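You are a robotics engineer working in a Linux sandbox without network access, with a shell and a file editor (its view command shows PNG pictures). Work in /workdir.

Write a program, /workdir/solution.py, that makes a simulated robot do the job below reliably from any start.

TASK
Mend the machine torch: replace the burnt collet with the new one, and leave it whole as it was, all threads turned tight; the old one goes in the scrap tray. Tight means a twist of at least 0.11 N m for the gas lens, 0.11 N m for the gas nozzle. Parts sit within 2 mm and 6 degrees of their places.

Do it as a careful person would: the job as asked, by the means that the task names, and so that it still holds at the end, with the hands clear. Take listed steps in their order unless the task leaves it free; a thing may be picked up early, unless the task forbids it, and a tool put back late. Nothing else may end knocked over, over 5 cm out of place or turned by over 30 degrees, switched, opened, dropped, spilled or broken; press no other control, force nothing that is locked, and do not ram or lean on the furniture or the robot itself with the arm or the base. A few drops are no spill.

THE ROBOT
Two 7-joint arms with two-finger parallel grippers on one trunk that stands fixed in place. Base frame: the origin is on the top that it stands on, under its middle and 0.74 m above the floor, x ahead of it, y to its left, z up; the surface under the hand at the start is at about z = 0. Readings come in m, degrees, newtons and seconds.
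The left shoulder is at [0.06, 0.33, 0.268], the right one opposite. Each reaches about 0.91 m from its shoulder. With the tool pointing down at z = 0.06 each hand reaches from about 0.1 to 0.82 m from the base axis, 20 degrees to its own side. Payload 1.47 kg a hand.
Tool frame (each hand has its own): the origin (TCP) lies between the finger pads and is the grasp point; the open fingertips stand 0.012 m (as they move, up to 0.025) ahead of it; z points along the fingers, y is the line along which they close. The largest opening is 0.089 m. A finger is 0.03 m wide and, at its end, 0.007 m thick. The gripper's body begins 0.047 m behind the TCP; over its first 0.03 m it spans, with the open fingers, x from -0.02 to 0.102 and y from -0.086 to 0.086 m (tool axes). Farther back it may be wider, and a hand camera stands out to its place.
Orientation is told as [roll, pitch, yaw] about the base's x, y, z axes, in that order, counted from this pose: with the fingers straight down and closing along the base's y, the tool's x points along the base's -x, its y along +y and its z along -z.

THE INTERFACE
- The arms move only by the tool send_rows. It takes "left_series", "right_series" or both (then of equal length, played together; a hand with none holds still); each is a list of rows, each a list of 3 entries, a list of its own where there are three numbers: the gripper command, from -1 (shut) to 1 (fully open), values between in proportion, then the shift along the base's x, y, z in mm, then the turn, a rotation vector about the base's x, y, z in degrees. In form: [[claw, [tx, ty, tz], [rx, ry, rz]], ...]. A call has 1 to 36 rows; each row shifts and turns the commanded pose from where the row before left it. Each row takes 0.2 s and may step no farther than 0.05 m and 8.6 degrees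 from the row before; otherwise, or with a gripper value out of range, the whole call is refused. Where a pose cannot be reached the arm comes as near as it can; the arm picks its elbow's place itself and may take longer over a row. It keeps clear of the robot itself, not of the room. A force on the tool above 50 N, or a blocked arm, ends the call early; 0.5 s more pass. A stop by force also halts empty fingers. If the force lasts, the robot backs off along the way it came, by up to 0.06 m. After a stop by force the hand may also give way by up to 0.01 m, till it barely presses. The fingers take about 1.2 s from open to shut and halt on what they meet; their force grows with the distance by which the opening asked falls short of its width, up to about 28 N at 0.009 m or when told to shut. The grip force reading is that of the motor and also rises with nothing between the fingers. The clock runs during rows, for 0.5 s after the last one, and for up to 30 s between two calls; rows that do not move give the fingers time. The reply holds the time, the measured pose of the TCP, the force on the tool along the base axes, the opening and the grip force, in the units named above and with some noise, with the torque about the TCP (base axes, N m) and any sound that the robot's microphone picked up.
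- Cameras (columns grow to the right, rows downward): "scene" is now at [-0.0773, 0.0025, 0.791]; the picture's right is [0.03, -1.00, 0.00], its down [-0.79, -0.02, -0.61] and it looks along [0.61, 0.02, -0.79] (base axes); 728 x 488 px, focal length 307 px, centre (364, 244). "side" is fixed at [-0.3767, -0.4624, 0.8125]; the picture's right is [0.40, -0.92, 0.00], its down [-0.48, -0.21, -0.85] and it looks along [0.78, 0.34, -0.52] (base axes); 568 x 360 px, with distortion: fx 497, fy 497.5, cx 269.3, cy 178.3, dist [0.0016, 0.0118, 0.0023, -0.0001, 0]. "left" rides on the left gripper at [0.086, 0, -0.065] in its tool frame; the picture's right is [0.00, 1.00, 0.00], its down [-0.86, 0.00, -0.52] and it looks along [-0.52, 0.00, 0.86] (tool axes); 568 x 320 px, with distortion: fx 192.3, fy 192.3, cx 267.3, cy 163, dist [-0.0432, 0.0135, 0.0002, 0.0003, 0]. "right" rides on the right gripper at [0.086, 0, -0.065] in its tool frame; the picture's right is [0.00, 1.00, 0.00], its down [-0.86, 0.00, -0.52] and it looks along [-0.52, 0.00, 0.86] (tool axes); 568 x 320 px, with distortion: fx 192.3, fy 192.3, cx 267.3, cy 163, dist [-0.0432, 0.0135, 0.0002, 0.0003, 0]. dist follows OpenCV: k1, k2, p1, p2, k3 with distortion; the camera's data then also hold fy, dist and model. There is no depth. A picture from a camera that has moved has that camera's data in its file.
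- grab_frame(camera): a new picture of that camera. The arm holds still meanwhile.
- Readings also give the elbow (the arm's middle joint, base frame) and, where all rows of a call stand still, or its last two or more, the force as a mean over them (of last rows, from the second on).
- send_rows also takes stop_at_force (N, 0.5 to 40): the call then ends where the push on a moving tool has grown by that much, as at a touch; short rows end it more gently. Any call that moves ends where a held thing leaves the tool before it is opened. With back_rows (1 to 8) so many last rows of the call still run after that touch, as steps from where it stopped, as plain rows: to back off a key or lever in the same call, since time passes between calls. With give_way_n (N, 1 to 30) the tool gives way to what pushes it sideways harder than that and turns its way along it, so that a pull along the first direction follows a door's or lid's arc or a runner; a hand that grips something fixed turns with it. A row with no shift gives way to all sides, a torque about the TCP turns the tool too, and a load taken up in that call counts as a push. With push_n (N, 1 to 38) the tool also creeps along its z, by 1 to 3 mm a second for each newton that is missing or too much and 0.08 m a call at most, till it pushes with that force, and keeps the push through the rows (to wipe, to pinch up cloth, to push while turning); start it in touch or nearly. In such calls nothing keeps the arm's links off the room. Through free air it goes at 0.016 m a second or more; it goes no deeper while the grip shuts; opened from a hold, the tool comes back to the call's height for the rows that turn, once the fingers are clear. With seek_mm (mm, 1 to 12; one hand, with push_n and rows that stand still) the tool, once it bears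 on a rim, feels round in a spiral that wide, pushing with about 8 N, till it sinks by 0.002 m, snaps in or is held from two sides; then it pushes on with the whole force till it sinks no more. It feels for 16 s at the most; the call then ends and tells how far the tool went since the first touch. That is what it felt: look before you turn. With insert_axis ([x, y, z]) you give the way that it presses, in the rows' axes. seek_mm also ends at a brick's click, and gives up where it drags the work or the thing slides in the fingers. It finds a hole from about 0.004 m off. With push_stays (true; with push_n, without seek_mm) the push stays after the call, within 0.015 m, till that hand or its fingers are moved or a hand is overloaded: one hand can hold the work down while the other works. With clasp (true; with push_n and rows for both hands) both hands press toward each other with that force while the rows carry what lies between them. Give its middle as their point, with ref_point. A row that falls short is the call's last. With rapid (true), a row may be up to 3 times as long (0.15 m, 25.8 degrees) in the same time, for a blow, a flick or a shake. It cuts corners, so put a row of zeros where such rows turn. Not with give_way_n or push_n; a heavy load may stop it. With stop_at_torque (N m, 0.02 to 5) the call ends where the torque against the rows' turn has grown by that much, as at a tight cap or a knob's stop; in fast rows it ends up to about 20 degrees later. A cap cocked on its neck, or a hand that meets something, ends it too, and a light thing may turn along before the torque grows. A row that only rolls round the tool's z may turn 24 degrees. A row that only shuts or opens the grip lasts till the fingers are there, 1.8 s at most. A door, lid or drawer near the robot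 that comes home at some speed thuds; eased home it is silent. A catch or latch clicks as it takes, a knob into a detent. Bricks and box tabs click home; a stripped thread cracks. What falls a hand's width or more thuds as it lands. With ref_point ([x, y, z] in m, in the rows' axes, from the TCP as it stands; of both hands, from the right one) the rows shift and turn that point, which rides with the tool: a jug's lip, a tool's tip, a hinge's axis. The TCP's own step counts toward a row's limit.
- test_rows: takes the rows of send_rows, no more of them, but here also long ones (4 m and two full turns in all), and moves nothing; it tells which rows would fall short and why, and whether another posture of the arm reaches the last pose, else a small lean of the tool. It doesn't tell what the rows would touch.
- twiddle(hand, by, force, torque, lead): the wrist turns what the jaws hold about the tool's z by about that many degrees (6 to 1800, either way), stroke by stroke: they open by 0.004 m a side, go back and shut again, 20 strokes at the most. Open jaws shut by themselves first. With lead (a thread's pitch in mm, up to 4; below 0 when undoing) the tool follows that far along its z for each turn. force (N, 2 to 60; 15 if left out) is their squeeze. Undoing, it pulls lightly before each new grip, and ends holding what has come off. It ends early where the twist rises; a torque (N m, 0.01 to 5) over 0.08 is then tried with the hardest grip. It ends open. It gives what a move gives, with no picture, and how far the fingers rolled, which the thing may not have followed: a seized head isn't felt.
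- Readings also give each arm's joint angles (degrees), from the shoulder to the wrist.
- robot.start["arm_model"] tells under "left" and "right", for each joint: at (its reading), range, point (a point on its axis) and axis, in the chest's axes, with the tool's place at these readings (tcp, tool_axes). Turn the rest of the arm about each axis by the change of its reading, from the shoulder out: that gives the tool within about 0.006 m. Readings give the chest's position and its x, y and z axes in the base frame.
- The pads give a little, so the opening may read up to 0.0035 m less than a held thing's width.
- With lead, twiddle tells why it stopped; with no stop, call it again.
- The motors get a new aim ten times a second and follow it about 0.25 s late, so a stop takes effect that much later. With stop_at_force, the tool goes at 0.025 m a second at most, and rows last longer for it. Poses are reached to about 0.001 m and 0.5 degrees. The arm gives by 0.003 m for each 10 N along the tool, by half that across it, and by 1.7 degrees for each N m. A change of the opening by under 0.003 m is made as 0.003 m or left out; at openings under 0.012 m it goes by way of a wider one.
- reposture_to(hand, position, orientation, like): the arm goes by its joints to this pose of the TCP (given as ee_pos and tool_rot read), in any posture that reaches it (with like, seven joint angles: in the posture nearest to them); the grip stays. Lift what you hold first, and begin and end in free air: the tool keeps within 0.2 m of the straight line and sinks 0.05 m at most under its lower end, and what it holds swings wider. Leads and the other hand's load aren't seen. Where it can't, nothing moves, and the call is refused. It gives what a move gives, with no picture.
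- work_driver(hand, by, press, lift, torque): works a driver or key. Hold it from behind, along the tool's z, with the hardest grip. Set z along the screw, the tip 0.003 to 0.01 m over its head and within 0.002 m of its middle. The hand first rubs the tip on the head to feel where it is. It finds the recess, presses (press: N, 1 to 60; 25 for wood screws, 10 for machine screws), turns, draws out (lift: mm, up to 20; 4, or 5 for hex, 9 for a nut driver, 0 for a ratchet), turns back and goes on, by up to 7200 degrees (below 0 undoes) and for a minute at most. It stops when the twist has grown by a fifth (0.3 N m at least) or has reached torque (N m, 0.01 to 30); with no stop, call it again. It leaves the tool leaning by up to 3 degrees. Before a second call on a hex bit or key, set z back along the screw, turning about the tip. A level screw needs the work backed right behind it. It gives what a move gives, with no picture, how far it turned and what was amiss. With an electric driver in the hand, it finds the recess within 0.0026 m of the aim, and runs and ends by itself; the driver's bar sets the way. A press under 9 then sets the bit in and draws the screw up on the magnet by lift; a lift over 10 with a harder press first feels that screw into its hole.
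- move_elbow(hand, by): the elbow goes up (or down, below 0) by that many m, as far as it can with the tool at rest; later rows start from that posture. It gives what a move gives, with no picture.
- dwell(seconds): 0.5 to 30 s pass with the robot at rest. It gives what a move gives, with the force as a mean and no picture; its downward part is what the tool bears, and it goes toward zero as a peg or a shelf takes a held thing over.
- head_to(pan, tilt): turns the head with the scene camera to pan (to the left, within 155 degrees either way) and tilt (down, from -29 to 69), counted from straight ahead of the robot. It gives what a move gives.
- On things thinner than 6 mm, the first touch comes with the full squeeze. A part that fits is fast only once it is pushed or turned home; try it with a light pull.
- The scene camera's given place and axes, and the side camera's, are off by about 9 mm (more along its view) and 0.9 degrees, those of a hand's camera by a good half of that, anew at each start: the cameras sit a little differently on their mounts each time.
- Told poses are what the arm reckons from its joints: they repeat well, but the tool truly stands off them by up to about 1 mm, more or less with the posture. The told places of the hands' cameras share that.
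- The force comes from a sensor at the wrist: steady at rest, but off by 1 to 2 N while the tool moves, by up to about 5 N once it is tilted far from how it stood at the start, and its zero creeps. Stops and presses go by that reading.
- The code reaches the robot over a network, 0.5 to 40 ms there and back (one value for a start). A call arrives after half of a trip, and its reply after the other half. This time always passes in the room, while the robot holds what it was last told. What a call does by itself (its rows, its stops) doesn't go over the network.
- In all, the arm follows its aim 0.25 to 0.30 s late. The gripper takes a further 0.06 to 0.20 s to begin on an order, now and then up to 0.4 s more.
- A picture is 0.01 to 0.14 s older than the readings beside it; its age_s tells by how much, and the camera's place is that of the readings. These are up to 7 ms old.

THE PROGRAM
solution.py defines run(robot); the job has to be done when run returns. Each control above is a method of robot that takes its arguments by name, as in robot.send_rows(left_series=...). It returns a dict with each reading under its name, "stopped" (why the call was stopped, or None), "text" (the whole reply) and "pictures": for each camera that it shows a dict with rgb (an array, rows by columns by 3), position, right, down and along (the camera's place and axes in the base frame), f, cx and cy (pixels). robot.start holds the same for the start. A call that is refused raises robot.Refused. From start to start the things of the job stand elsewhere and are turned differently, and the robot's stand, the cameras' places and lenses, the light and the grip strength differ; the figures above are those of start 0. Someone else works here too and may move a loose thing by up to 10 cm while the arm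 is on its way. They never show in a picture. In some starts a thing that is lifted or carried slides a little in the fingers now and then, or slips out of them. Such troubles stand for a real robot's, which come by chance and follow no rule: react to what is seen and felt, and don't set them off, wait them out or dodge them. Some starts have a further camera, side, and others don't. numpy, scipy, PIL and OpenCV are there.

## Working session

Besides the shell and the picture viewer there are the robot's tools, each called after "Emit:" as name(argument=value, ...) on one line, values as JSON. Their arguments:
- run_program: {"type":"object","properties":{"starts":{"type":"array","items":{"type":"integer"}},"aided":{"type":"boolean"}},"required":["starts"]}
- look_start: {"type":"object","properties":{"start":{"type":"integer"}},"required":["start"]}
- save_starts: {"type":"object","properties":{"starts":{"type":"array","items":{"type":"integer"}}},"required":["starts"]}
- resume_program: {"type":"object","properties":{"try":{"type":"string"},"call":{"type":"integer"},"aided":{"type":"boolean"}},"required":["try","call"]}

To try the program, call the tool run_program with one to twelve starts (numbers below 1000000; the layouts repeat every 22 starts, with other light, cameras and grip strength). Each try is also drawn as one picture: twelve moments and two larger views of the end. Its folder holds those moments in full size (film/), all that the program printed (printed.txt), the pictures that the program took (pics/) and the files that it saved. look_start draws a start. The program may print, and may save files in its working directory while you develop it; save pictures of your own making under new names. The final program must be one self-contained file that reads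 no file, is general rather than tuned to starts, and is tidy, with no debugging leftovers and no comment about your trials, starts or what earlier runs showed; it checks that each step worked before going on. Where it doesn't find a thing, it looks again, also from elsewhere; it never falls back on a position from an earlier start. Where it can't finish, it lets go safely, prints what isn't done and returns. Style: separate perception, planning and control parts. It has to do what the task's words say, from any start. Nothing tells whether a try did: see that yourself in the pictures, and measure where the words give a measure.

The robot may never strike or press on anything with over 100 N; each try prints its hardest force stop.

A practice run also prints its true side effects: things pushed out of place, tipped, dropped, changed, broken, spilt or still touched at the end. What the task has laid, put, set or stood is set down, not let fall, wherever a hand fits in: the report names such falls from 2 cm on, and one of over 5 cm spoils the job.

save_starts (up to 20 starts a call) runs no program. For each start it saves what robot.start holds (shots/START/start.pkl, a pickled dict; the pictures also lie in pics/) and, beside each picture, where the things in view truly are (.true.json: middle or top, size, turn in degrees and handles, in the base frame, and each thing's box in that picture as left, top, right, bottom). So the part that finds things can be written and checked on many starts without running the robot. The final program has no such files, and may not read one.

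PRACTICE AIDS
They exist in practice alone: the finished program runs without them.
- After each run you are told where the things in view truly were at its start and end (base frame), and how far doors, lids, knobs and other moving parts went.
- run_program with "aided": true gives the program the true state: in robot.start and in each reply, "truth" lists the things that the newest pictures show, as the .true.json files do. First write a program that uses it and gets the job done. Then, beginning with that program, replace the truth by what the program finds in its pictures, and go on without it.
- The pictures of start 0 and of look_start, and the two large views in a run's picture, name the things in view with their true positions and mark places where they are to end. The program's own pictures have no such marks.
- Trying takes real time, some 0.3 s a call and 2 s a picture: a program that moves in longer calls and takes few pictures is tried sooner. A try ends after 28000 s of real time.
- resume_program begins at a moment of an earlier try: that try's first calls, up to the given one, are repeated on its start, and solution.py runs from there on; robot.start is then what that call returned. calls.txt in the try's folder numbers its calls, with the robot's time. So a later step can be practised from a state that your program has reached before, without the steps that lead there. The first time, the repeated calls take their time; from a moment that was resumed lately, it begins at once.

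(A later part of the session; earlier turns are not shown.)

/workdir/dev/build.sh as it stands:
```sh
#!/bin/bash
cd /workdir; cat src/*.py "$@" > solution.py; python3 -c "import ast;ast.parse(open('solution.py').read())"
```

```bash
cd /workdir && cat src/f1_find.py src/f2_fallen.py src/f3_eyes.py
```

```text
def finger_pieces(tool, opening):
    """The fingers and their links, as the hand's own camera sees them."""
    tip = 0.0255 - 0.013 * (opening / 0.0887) ** 2

    def slab(side, half, near, far, *backs):
        return block((-half, half), side * (opening / 2 + np.array([near, far])), tip - np.array(backs))

    return [tool(piece) for side in (-1, 1) for piece in (
        slab(side, 0.0125, 0, 0.007, 0, 0.02), slab(side, 0.0145, 0, 0.0125, 0.019, 0.045),
        np.vstack([slab(side, 0.015, 0.002, 0.014, 0.04), slab(side, 0.02, 0.002, 0.034, 0.075)]))]


def agreement(views, thing, pose, others, slack):
    """The likeness over all the views that show the thing, and the pose that they agree on."""
    scores, weights, poses = zip(*(likeness(view, thing, pose, others, slack) for view in views))
    say = np.multiply(weights, np.power(scores, 4)) / np.square([view.depth(pose.place) for view in views]) + 1e-9
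    place = np.average([found.place for found in poses], axis=0, weights=say)
    return float(np.dot(scores, weights) / (np.sum(weights) + 0.02)), Pose(place, pose.axes)


def find(views, thing, others, near, radius, plausible=None, least=0.55):
    """Where on the bench the thing stands within the radius; None if it isn't seen."""
    rests = [Pose.level(0, 0, 0, yaw) for yaw in range(0, int(thing.symmetry) or 1, 10)]
    size, guesses, settled = np.sqrt(thing.areas.sum()), [], []
    for view in views:
        for pixel, area in view.blobs(thing.colour):
            spot = view.lift(pixel, thing.middle[2])[0]
            due = (size * view.focal[0] / max(view.depth(spot), 0.03)) ** 2
            if apart(spot, near) > radius or not 0.2 < area / due < 4:
                continue
            if any(apart(spot, other) < 0.3 * size for other in settled):
                continue
            for slack in (0.3 * size, 0.1 * size):
                poses = filter(plausible, (rest.shifted((spot - rest(thing.middle)) * (1, 1, 0)) for rest in rests))
                score, _, pose = max((likeness(view, thing, pose, others, slack) for pose in poses),
                                     key=lambda result: result[0] * min(3 * result[1], 1), default=(0, 0, None))
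                if score < least - 0.15:
                    break
                spot = pose(thing.middle)
            else:
                guesses.append(pose)
                settled += [spot] if score > 0.75 else []
    results = [agreement(views, thing, pose, others, 0.008) for pose in guesses]
    score, pose = max(results, key=lambda result: result[0], default=(0.0, None))
    return pose if score > least else None


NEAR, FAR = (3, 1.5, 1.5), (7, 4, 2, 1.5)      # how many pixels away edges are looked for, round by round


def measure(views, thing, pose, frame, spread, others, reaches=NEAR):
    """A thing's pose fitted to its outline, and the share of that found.

    `spread` is how far the given pose may be off: three shifts and three turns along the axes of `frame`.
    """
    spread = np.array(spread, float)

    def pose_from(unknowns):
        change = np.zeros(6)
        change[spread > 0] = unknowns
        nudge = Pose(change[:3], Rotation.from_rotvec(change[3:], degrees=True).as_matrix())
        return frame * nudge * frame.inverse() * pose

    unknowns, share = fit_outline(views, thing, pose_from, spread[spread > 0], others, reaches)
    return pose_from(unknowns), share


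def outlined(views, thing, pose, others):
    """The share of its outline that the views show of a thing with this pose."""
    return measure(views, thing, pose, pose, (0.0005, 0.0005, 0.0005, 0, 0, 0), others)[1]


def locate(views, thing, pose, others):
    """The best of several fits of a thing that rests on its ground near this pose, and its share."""
    spread = (0.005, 0.005, 0, 0, 0, 4.0 if thing.symmetry or not upright(pose) else 0)
    return max((measure(views, thing, start, Pose(start(thing.middle)), spread, others, reaches)
                for start in (pose, agreement(views, thing, pose, others, 0.015)[1]) for reaches in (NEAR, FAR)),
               key=lambda fit: fit[1])


def calibrate(views, thing, pose, others):
    """A hand camera's mount and a thing's pose, from views all round it; also the share of its outline found."""
    def pose_from(unknowns):
        return Pose.level(*pose.place[:2] + unknowns[6:8], 0, pose.yaw + unknowns[8])

    spread = [0.006] * 3 + [0.012] * 3 + [0.01, 0.01, 4.0]
    unknowns, share = fit_outline(views, thing, pose_from, spread, others, (7, 5, *NEAR), lambda values: values[:6])
    return unknowns[:6], pose_from(unknowns), share


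def sighting_mount(view, seen, true):
    """The camera's turn that makes a point which it puts at `seen` lie in the direction of `true`."""
    a, b = view.told.inverse()([seen, true])
    return np.concatenate([np.zeros(3), np.cross(a, b) / np.linalg.norm(a) / np.linalg.norm(b)])


def band_ray(view, expected):
    """The direction in which the held electrode's violet band is seen near this place; None if it isn't."""
    column, row = view.project(expected)[0].astype(int)
    window = (column - 12, row - 24, column + 13, row + 25)
    strength = crop(violet(view.image), window)
    rows, columns = np.indices(strength.shape)
    nearness = np.exp(-((rows - 24) / 24) ** 2 - ((columns - 12) / 6) ** 2)
    peak = np.unravel_index(np.argmax(strength * nearness), strength.shape)
    if strength[peak] * nearness[peak] < 0.04:
        return None
    weights = np.maximum(strength - 0.4 * strength[peak], 0) * (np.hypot(rows - peak[0], columns - peak[1]) < 5)
    return view.rays(np.add(window[:2], [np.average(index, weights=weights) for index in (columns, rows)]))[0]


def onto_ray(view, ray, frame, spread):
    """The likeliest shift, along the frame's axes and with this spread on each, that puts its origin on the ray."""
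    start, way = frame.inverse()(view.camera.place) / spread, ray @ frame.axes / spread
    return spread * (start - way * (start @ way) / (way @ way))


def electrode_in_hand(view, pose, tool, pressed):
    """The held electrode's pose, by its band. When it is pressed, it tips about the fingertips."""
    frame = Pose.level(*pose(BAND), tool.yaw)
    ray = band_ray(view, frame.place)
    if ray is None:
        return pose
    shift, slide = (onto_ray(view, ray, frame, np.array(spread)) for spread in ((4, 3, 1), (1, 8, 12)))
    if pressed:
        pivot = pose((0, 0, pose.inverse()(tool((0, 0, FINGER_REACH)))[2]))
        return Pose(pivot, swung(frame.place - pivot, frame(shift) - pivot)) * pose.shifted(-pivot)
    return pose.shifted(frame.axes @ (slide if abs(shift[0]) > 0.0018 and slide[2] < 0 else shift))


def part_in_hand(view, part, pose, tool, pressed, others):
    """The pose of any other held part, by its outline."""
    frame = Pose.level(*pose((0, 0, part.pinch)), tool.yaw)
    ahead, _, above = (view.camera.place - pose(part.middle)) @ frame.axes
    slope = ahead / max(above, 0.01)    # the shift that looks like a unit of slide

    def fit(start, shift=0.0, slide=0.0, lean=0.0):
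        fitted, share = measure([view], part, start, frame, (shift, 0.0007, slide, 0, lean, 0), others, (4, 2, 1.5))
        return (fitted, share) if share > 0.35 else (pose, 0.0)

    slid, share = pose, 0.0
    if slope > 0.35:
        slid, share = max((fit(pose.raised(-slide), slide=0.005) for slide in (0, 0.005, 0.010, 0.015)),
                          key=lambda result: result[1] + 4 * (result[0].place[2] - pose.place[2]))
    shift, lean = slope * (pose.place[2] - slid.place[2]), 0.0 if part.thread else 3.0
    shifted, rival = fit(pose.shifted(shift * frame.axes[:, 0]), shift=0.001, lean=lean * pressed)
    if slope < 2 and (shift < 0.0012 or rival > share + 0.15):
        return shifted
    return fit(slid, slide=0.002, lean=lean)[0] if lean else slid


def lookalikes(thing, colour):
    """The pieces of a thing that may pass for this colour."""
    vivid = colour in ("navy", "pink")
    if thing is LEAFLET or (isinstance(thing, Part) and not vivid):
        return thing.shape
    return [*thing.painted.get(colour, ()), *(() if vivid else thing.plain)]


def evidence(view, colour, others):
    """For each pixel, from -1 to 1, how much it tells of a thing of this colour that is none of the others."""
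    window = (0, 0, *view.image.shape[1::-1])
    alike = [pose(piece) for other, pose in others.items() for piece in lookalikes(other, colour)]
    unsure = cv2.dilate(view.stencil(view.own + alike, window), np.ones((5, 5), np.uint8))
    hidden = view.stencil([piece for other in others.items() for piece in view.showing(*other, window)], window)
    return np.pad(((1 - unsure) * np.maximum(2 * view.mask(colour) - 1, 0.7 * hidden - 1))[1:-1, 1:-1], 1)


def read(view, image, points):
    """The image's values where a two-dimensional array of points falls in the view."""
    pixels = view.project(points.reshape(-1, 3)).reshape(*points.shape[:-1], 2)
    return sample(image, pixels, cv2.INTER_LINEAR)


def sightings(views, thing, others):
    """The (vote, place) pairs at which the views agree on a patch of the thing's colour, the likeliest first."""
    size, found, spots = np.sqrt(thing.areas.sum()), [], []
    ball = 0.3 * size * np.vstack([np.eye(3), -np.eye(3), np.zeros(3)])
    signs = [(view, np.maximum(evidence(view, thing.colour, others), 0)) for view in views]
    for view, sign in signs:
        _, _, stats, middles = cv2.connectedComponentsWithStats((sign > 0.1).astype(np.uint8))
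        for pixel, area in zip(middles[1:], stats[1:, cv2.CC_STAT_AREA]):
            ray = np.vstack([view.lift(pixel, height) for height in np.arange(0.002, 0.15, 0.002)])
            if 0.1 < area / (size * view.focal[0] / max(view.depth(ray[5]), 0.03)) ** 2 < 4:
                votes = np.mean([read(*other, ray[:, None] + ball).mean(1) for other in signs], axis=0)
                votes *= 1 - 2 * ray[:, 2]
                found.append((votes.max(), np.average(ray, axis=0, weights=votes.astype(float) ** 8 + 1e-30)))
    for vote, spot in sorted(found, key=lambda entry: -entry[0]):
        if all(np.linalg.norm(spot - other) > 0.015 for _, other in spots):
            spots.append((vote, spot))
    return spots


class Hunt:
    """A random search for the pose, however turned, in which a thing near a spot best covers its colours."""

    def __init__(self, views, thing, spot, others):
        self.views, self.thing, self.spot = views, thing, spot
        self.signs = {colour: [evidence(view, colour, others) for view in views] for colour in thing.skin}
        self.neighbours = [(other, pose.inverse()) for other, pose in others.items()
                           if other.distance(pose.inverse()([spot])) < 0.07]
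        self.chance = np.random.default_rng(0)

    def cover(self, middles, turns, doubt=0.0):
        """For each pose: the area in view that covers the right colour less the rest, and all of that area.

        `doubt` is how much the area counts against it of which the pictures tell nothing.
        """
        axes, covered, whole = turns.as_matrix().transpose(0, 2, 1), 0.0, 0.0
        for colour, (points, normals) in self.thing.skin.items():
            points, normals = middles[:, None] + (points - self.thing.middle) @ axes, normals @ axes
            sunk = np.zeros(points[:, ::8].shape[:2], bool)
            for other, inward in self.neighbours:
                sunk |= other.distance(inward(points[:, ::8].reshape(-1, 3))).reshape(sunk.shape) < -0.0015
            for view, sign in zip(self.views, self.signs[colour]):
                toward = view.camera.place - self.spot
                facing = np.maximum(normals @ toward / np.linalg.norm(toward), 0)
                tells = read(view, sign, points)
                covered += (facing * (tells - doubt * (1 - np.abs(tells)))).sum(1) - 8 * sunk.sum(1)
                whole += facing.sum(1)
        return covered, whole

    def score(self, pose):
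        return float(np.divide(*self.cover(pose([self.thing.middle]), Rotation.from_matrix([pose.axes])))[0])

    def best(self, doubt, count=2400):
        """Starts from many poses. Round by round, the better ones found families of poses ever nearer to them."""
        corners, size = np.vstack(self.thing.shape) - self.thing.middle, 1
        middles, turns = np.tile(self.spot, (count, 1)), Rotation.from_quat(self.chance.normal(size=(count, 4)))
        for stage in range(12):
            middles[:, 2] = np.maximum(middles[:, 2], -(corners @ turns.as_matrix()[:, 2].T).min(0) - 0.001)
            families = self.cover(middles, turns, doubt)[0].reshape(-1, size)
            kept = np.argsort(-families.max(1))[:max(300 >> stage // 2, 12)]
            founders, size = kept * size + families.argmax(1)[kept], count // len(kept)
            parents, reach = np.repeat(founders, size), 0.8 ** stage * np.tile(np.linspace(0, 1, size), len(kept))
            shifts, spins = self.chance.normal(size=(2, len(parents), 3)) * reach[:, None]
            middles, turns = middles[parents] + 0.005 * shifts, Rotation.from_rotvec(0.3 * spins) * turns[parents]
        return Pose(middles[0], turns[0].as_matrix()) * Pose(-self.thing.middle)


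def bare(part):
    """The part as it looks when all of it is in the open."""
    return BARE_ELECTRODE if part is ELECTRODE else part


def fallen_pose(views, part, spot, world):
    """The pose of a part that has come to rest near this spot, flat or leaning, and a score of up to 1."""
    others = world.without(part)
    hunt, options = Hunt(views, bare(part), spot, others), []
    spread = (0.002, 0.002, 0.002, 5, 5, 5 if part.symmetry else 0)
    for doubt in (0.0, 0.5, 1.0):
        free = hunt.best(doubt)
        middle = free(part.middle)
        flat = part.at_rest((*middle[:2], GROUNDS[world.bearer(middle)]), part.levelled(free, part.attitudes))
        fits = [(free, 0.0), (flat, 0.0)] if part is ELECTRODE else [
            measure(views, part, free, Pose(middle, free.axes), spread, others), locate(views, part, flat, others)]
        options += [(hunt.score(pose) + share + favour, pose) for (pose, share), favour in zip(fits, (0, 0.15))]
    pose = max(options, key=lambda option: option[0])[1]
    return pose.raised(max(-part.bottom(pose), 0)), hunt.score(pose)


ORIGINAL_PARTS = (OLD_COLLET, ELECTRODE, LENS, NOZZLE, GUIDE)


class Eyes:
    """Takes the pictures, and keeps the world and the grips in line with them."""

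    def __init__(self, robot, world):
        self.robot, self.world, self.mounts = robot, world, {}
        self.overview = None

    def view(self, camera, own=()):
        return View(self.robot.grab_frame(camera=camera)["pictures"][camera], self.mounts.get(camera), own)

    def hand(self, arm):
        own = finger_pieces(arm.tool, arm.opening)
        return self.view(arm.side, own)

    def scene(self, place):
        tilt = np.degrees(np.arctan2(0.8, np.hypot(*place[:2]) + 0.08))
        self.robot.head_to(pan=heading(place), tilt=float(min(tilt, 68)))
        return self.view("scene")

    def find_torch(self):
        """Looks about with the head till it sees the torch, whose place is then known to a few centimetres."""
        whole = torch_with({part: Pose(part.seat) for part in ORIGINAL_PARTS})
        for bearing in (0, 45, -45, 90, -90):
            torch = Pose(turn("z", bearing) @ (0.5, 0, 0))
            for _ in range(2):
                self.overview = self.scene(torch.place)
                leaflet = find([self.overview], LEAFLET, {}, (0, 0), 1.1)
                torch = find([self.overview], whole, {LEAFLET: leaflet} if leaflet else {}, (0, 0), 1.0, least=0.5)
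                if torch is None:
                    break
            else:
                self.world.update({TORCH: torch, **{part: torch * Pose(part.seat) for part in ORIGINAL_PARTS}})
                self.find_loose([self.overview], LEAFLET, torch.place, 0.7)
                return
        raise Trouble("the torch is nowhere to be seen")

    def calibrate(self, side, views):
        """Finds how this hand's camera sits on its mount, and tells whether that worked."""
        fitted, rough = self.world.fitted(), self.world[TORCH]
        torch, others = torch_with(fitted), self.world.without(TORCH, *fitted)
        pose = rough if self.mounts else find(views, torch, others, rough.place, 0.08, least=0.5)
        if pose is None:
            return False
        mount, pose, share = calibrate(views, torch, pose, others)
        if share < 0.55:
            return False
        if not self.mounts:
            self.mounts["scene"] = sighting_mount(self.overview, rough(torch.middle), pose(torch.middle))
            self.overview.remount(self.mounts["scene"])
        self.mounts[side] = mount
        self.world.move(TORCH, pose)
        return True

    def find_loose(self, views, thing, near, radius, held=None, least=0.55):
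        """Looks for a thing that stands on the bench, and tells whether it is found."""
        others = {**self.world.without(thing, *self.world.riders(thing)), **(held or {})}

        def faces_the_work(pose):
            return pose.inverse()(self.world[TORCH].place)[1] < 0

        pose = find(views, thing, others, near, radius, faces_the_work if thing is LEAFLET else None, least)
        if pose is None:
            return False
        pose = locate(views, thing, pose, others)[0]
        if thing is HOLDER:
            pose = max(pose, pose * Pose.level(0, 0, 0, 180),
                       key=lambda option: agreement(views, thing, option, others, 0.004)[0])
        elif thing in self.world and thing.symmetry == 180 and abs(wrap(pose.yaw - self.world[thing].yaw)) > 90:
            pose = pose * Pose.level(0, 0, 0, 180)
        self.world.move(thing, pose)
        return True

    def leads(self, views, part, centre):
        """The spots round this centre at which a closer look may find the part."""
        spots = [pose(part.middle) for pose in self.world.sockets(part) if apart(pose.place, centre) < 0.08]
        spots += [spot for vote, spot in sightings(views, bare(part), self.world.without(part))
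                  if vote > 0.2 and apart(spot, centre) < 0.35][:5]
        return [*spots[:3], np.array([*centre[:2], 0.002]), *spots[3:]]

    def sighted(self, views, part, spot):
        """Yields the poses in which the part is seen near this spot, in a socket or however it has fallen."""
        others = self.world.without(part)
        poses = [pose for pose in self.world.sockets(part) if apart(pose.place, spot) < 0.03]
        poses += [self.leaning(views)[0] for pose in poses if self.world.socket(pose) is HOLDER]
        score, pose = max(((agreement(views, part, pose, others, 0.002)[0] + outlined(views, part, pose, others), pose)
                           for pose in poses), key=lambda option: option[0], default=(0.0, None))
        if score > 0.68:
            yield pose
        for place in [place for vote, place in sightings(views, bare(part), others)
                      if vote > 0.5 and apart(place, spot) < 0.1][:3]:
            pose, score = fallen_pose(views, part, place, self.world)
            if score > 0.2 and (part is ELECTRODE or outlined(views, part, pose, others) > 0.33):
                yield pose

    def find_part(self, views, part, spot, plausible):
        """Looks for a part near this spot, and tells whether it is found."""
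        for pose in filter(plausible, self.sighted(views, part, spot)):
            self.world[part] = pose
            return True
        return False

    def misses(self, view, thing, held=None):
        """Whether the view shows the thing's place with neither its colours nor its outline."""
        others, pose = {**self.world.without(thing), **(held or {})}, self.world[thing]
        if thing is LENS and self.world.socket(pose):   # one view can't tell it from the brass under it
            return False
        thing = thing if upright(pose) else bare(thing)
        score, weight, _ = likeness(view, thing, pose, others, 0.005)
        return weight > 0.15 and score < 0.35 and outlined([view], thing, pose, others) < 0.55

    def track(self, view, held=None):
        """Follows the things on the bench that someone has moved, and tells whether there are any."""
        moved = False
        for thing, pose in self.world.without(TORCH, LEAFLET).items():
            if upright(pose) and pose.place[2] < 0.002 and self.misses(view, thing, held):
                moved |= self.find_loose([view], thing, pose(thing.middle), 0.13, held, 0.65)
        return moved

    def refine(self, views, thing, held=None):
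        """Fits the place of a thing, or of the torch with what is on it, to these close views."""
        pose, parts = self.world[thing], self.world.fitted() if thing is TORCH else {}
        others = {**self.world.without(thing, *parts), **(held or {})}
        if thing is TORCH:
            pose, share = measure(views, torch_with(parts), pose, pose, (0.0015, 0.0015, 0, 0, 0, 0.5), others)
        else:
            pose, share = locate(views, thing, pose, others)
        if share > 0.35:
            self.world.move(thing, pose)
        return share > 0.35

    def leaning(self, views):
        """The pose of the electrode as it leans in the holder's hole, and the share of its outline found."""
        hole = self.world.small_hole()
        return measure(views, ELECTRODE, hole, hole.raised(HOLE_DEPTH / 2), (0.0003, 0.0003, 0, 3, 3, 0),
                       self.world.without(ELECTRODE), FAR)

    def measure_lean(self, views):
        """Notes how the electrode leans in the holder's hole, and tells whether it is there."""
        self.world[ELECTRODE], share = self.leaning(views)
        return share > 0.35

    def check_grip(self, arm, view, pressed=False):
        """Corrects the grip by the picture. A part that has been `pressed` on something may lean.

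        One picture can't tell a slide down from a shift toward the camera,
        so only a change that is too large for a shift counts as a slide.
        """
        pose = arm.tool * arm.grip
        found = (electrode_in_hand(view, pose, arm.tool, pressed) if arm.load is ELECTRODE
                 else part_in_hand(view, arm.load, pose, arm.tool, pressed, self.world))
        arm.grip = arm.tool.inverse() * found
```

```bash
cd /workdir && dev/build.sh && wc -l solution.py && cat dev/drop2.py && cat dev/log.py
```

```text
2116 solution.py

# ---- development only: let parts fall beside the torch, to practise the recovery
_carry=Job.carry
def carry(self,part,destination):
    if 'rng' not in DEV:
        DEV['rng']=np.random.default_rng(int(abs(self.world[TORCH].place[0]*1e7))%100000)
        DEV['plan']=set(DEV['rng'].choice(DROPS,NDROPS,replace=False).tolist()); print('plan',sorted(DEV['plan']))
    k=10-len(self.steps); arm=self.arm; rng=DEV['rng']
    if k in DEV['plan'] and upright(arm.tool*arm.grip):
        DEV['plan'].discard(k)
        r=rng.uniform(0.035,0.07); spot=self.world[TORCH](turn('z',rng.uniform(0,360))@(r,0,0))
        tool=arm.planner.within_reach(Pose(spot+0.2*UP,tool_axes(arm.planner.bearing(spot)+np.clip(arm.swing,-100,100))))
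        arm.travel(tool); arm.load=None
        print('DROP',part.name,(arm.tool*arm.grip).place)
        arm.open(arm.opening+0.012); arm.open(0.0)
        raise Slip(part,arm.tool.place)
    return _carry(self,part,destination)
Job.carry=carry
_dis=Job.dislodge
def dislodge(self,part):
    print('SHOVE',part.name,self.world[part](part.middle)); return _dis(self,part)
Job.dislodge=dislodge
DROPS,NDROPS=list(range(10)),3


# ---- development only: logging
import pickle, time, traceback
np.set_printoptions(precision=4,suppress=True,linewidth=200)
NAMES={ELECTRODE:'pointed tungsten electrode'}
def tname(t): return NAMES.get(t,t.name)
def true_pose(thing,t):
    c=np.array(t['centre']); z=t['foot_top_z'][0]
    if thing is GUIDE: return Pose.level(c[0],c[1],z,t['yaw'])*Pose((0.013,0,0))
    if t['tilt']>20: return Pose(c,turn('z',t['yaw'])@turn('y',t['tilt']))
    return Pose.level(c[0],c[1],z,t['yaw'])
# ---- hooks
import builtins
def print(*a):
    with open('log.txt','a') as f: builtins.print(*a,file=f)
    if not str(a[0]).startswith((' ','Done')): builtins.print(*a)
DEV=dict(n=0,seen={},truth={},job=None)
def _mid(thing,pose):
    c=np.vstack(thing.shape); return pose((c.min(0)+c.max(0))/2)
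def _off(thing,pose):
    t=DEV['seen'].get(tname(thing))
    lean=np.round(np.degrees(np.arccos(np.clip(pose.axes[2,2],-1,1))),1)
    s=f'{thing.name} at {pose.place} yaw {pose.yaw:.1f} lean {lean}'
    if thing is TORCH:
        t=DEV['seen'].get('insulator ring')
        return s+(f' ERR {np.round(1000*(pose.place-t["centre"])[:2],1)}' if t else '')
    return s+(f' ERR {np.round(1000*(_mid(thing,pose)-t["centre"]),1)} tyaw {t["yaw"]} ttilt {t["tilt"]}' if t else '')
_init=Job.__init__
def init(self,robot):
    _init(self,robot); DEV['job']=self
    grab=robot.grab_frame
    class R:
        def __getattr__(s,k): return getattr(robot,k)
        def grab_frame(s,camera):
            r=grab(camera=camera); DEV['n']+=1; job=DEV['job']
            DEV['seen']={t['name']:t for t in r.get('truth',[]) if 'centre' in t}
            arm=next((a for a in job.arms if a.side==camera),None)
            for n,t in DEV['seen'].items():
                o=DEV['truth'].get(n)
                if o and n not in DEV.get('touched',()) and np.abs(np.subtract(o['centre'],t['centre'])).max()>0.003: print('   MOVED',n,o['centre'],t['centre'],t['yaw'],t['tilt'])
            DEV['truth'].update(DEV['seen']); DEV['touched']={tname(a.load) for a in job.arms if a.load}
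            extra=dict(world={t.name:(p.place,p.axes) for t,p in job.world.items()},mounts=dict(job.eyes.mounts))
            if arm: extra.update(tool=(arm.tool.place,arm.tool.axes),opening=arm.opening,load=arm.load and arm.load.name,grip=arm.load and (arm.grip.place,arm.grip.axes))
            q=dict(r); q['pictures']={k:dict(v,rgb=cv2.imencode('.png',np.asarray(v['rgb']))[1]) for k,v in r['pictures'].items()}
            tag=traceback.extract_stack()[-4].name
            pickle.dump(dict(q,**extra,tag=tag),open('v%03d.pkl'%DEV['n'],'wb')); print('   v%03d'%DEV['n'],camera,tag)
            return r
    self.eyes.robot=R()
Job.__init__=init
def _wrap(name,which):
    f=getattr(Eyes,name)
    def g(self,*a,**k):
        t0=time.process_time(); r=f(self,*a,**k); th=which(a)
        if name=='check_grip': d=_off(a[0].load,a[0].tool*a[0].grip)
        else: d=_off(th,self.world[th]) if th in self.world else th.name
        print('   *',name,r,d,'cpu %.1f'%(time.process_time()-t0)); return r
    setattr(Eyes,name,g)
for _n,_w in dict(find_torch=lambda a:TORCH,calibrate=lambda a:TORCH,find_loose=lambda a:a[1],find_part=lambda a:a[1],refine=lambda a:a[1],measure_lean=lambda a:ELECTRODE,check_grip=lambda a:None).items(): _wrap(_n,_w)
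_misses=Eyes.misses
def misses(self,view,thing,held=None):
    r=_misses(self,view,thing,held)
    if r: print('   * MISSES',_off(thing,self.world[thing]))
    return r
Eyes.misses=misses
_send=Arm.send
def send(self,moves,**o):
    try: return _send(self,moves,**o)
    finally:
        if self.load: DEV.setdefault('touched',set()).add(tname(self.load))
        l=self.readings;h=self.side; st=traceback.extract_stack()
        extra=' | '.join(x for x in l['text'].split('\n') if not x.startswith(('clock','left_','right_','chest','head','left joints','right joints')))
        print('     ',h[0],'/'.join(f.name for f in st[-4:-1]),len(moves),'t',l['clock'],'p',l[h+'_ee_pos'],'e',np.round(1000*(self.tool.place-self.aim.place),1),'r',l[h+'_tool_rot'],'F',l[h+'_force'],'Tz',l[h+'_wrist_torque'][2],'w',l[h+'_width'],'j',[int(a) for a in l[h+'_joint angles']],extra[:400])
Arm.send=send
```

Emit:
run_program(starts=[720,721])

```text
start 720: the program ran to its end; ended at 614 s after 354 calls; force stops 0; side effects: none; picture: runs/033_start720/film.png
truly, at the start (base frame, m): insulator ring middle [0.65, -0.025, 0.088], turned 0.0 degrees; new collet middle [0.78, 0.123, 0.016], turned 26.0 degrees; wire guide middle [0.684, -0.025, 0.12], turned 0.0 degrees; gas nozzle middle [0.65, -0.025, 0.118], turned 0.0 degrees; scrap top [0.459, 0.073, 0.004], turned 171.0 degrees; slotted block middle [0.45, -0.175, 0.014], turned 9.0 degrees; scrap tray middle [0.459, 0.073, 0.013], turned 171.0 degrees; spares holder middle [0.46, -0.02, 0.015], turned 0.0 degrees
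truly, at the end (base frame, m): insulator ring middle [0.65, -0.025, 0.088], turned 0.0 degrees; new collet middle [0.65, -0.025, 0.102], turned 11.0 degrees; wire guide middle [0.684, -0.025, 0.12], turned 0.0 degrees; gas nozzle middle [0.65, -0.025, 0.118], turned 8.0 degrees; burnt collet middle [0.458, 0.073, 0.02], turned 75.0 degrees; scrap top [0.459, 0.073, 0.004], turned 171.0 degrees
Done: take the wire guide off.
Done: unscrew the gas nozzle.
Done: unscrew the gas lens.
Done: pull the electrode out.
Done: put the burnt collet in the scrap tray.
Done: fit the new collet.
Done: fit the electrode.
Done: screw the gas lens on.
Done: screw the gas nozzle on.
Done: fit the wire guide.

start 721: the program ran to its end; ended at 869 s after 474 calls; force stops 0; side effects: none; picture: runs/033_start721/film.png
truly, at the start (base frame, m): insulator ring middle [0.513, 0.265, 0.088], turned 45.0 degrees; new collet middle [0.441, 0.057, 0.016], turned 124.0 degrees; wire guide middle [0.536, 0.289, 0.12], turned 45.0 degrees; gas nozzle middle [0.513, 0.265, 0.118], turned 45.0 degrees; scrap top [0.298, 0.193, 0.004], turned 33.0 degrees; leaflet middle [0.463, 0.548, 0.133], turned 35.0 degrees; spares holder middle [0.375, 0.134, 0.015], turned 45.0 degrees; scrap tray middle [0.298, 0.193, 0.013], turned 33.0 degrees; slotted block middle [0.477, 0.017, 0.014], turned 54.0 degrees
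truly, at the end (base frame, m): insulator ring middle [0.513, 0.265, 0.088], turned 45.0 degrees; new collet middle [0.513, 0.265, 0.102], turned 145.0 degrees; wire guide middle [0.537, 0.289, 0.12], turned 45.0 degrees; gas nozzle middle [0.513, 0.265, 0.118], turned 77.0 degrees; burnt collet middle [0.296, 0.195, 0.02], turned 8.0 degrees; scrap top [0.298, 0.193, 0.004], turned 33.0 degrees; leaflet middle [0.463, 0.548, 0.133], turned 35.0 degrees
Trying again, since the wire guide has left the fingers.
Trying again, since the wire guide has left the fingers.
Trying again, since the wire guide has left the fingers.
Done: take the wire guide off.
Trying again, since the gas nozzle has left the fingers.
Done: unscrew the gas nozzle.
Done: unscrew the gas lens.
Done: pull the electrode out.
Done: put the burnt collet in the scrap tray.
Done: fit the new collet.
Done: fit the electrode.
Done: screw the gas lens on.
Done: screw the gas nozzle on.
Done: fit the wire guide.
```

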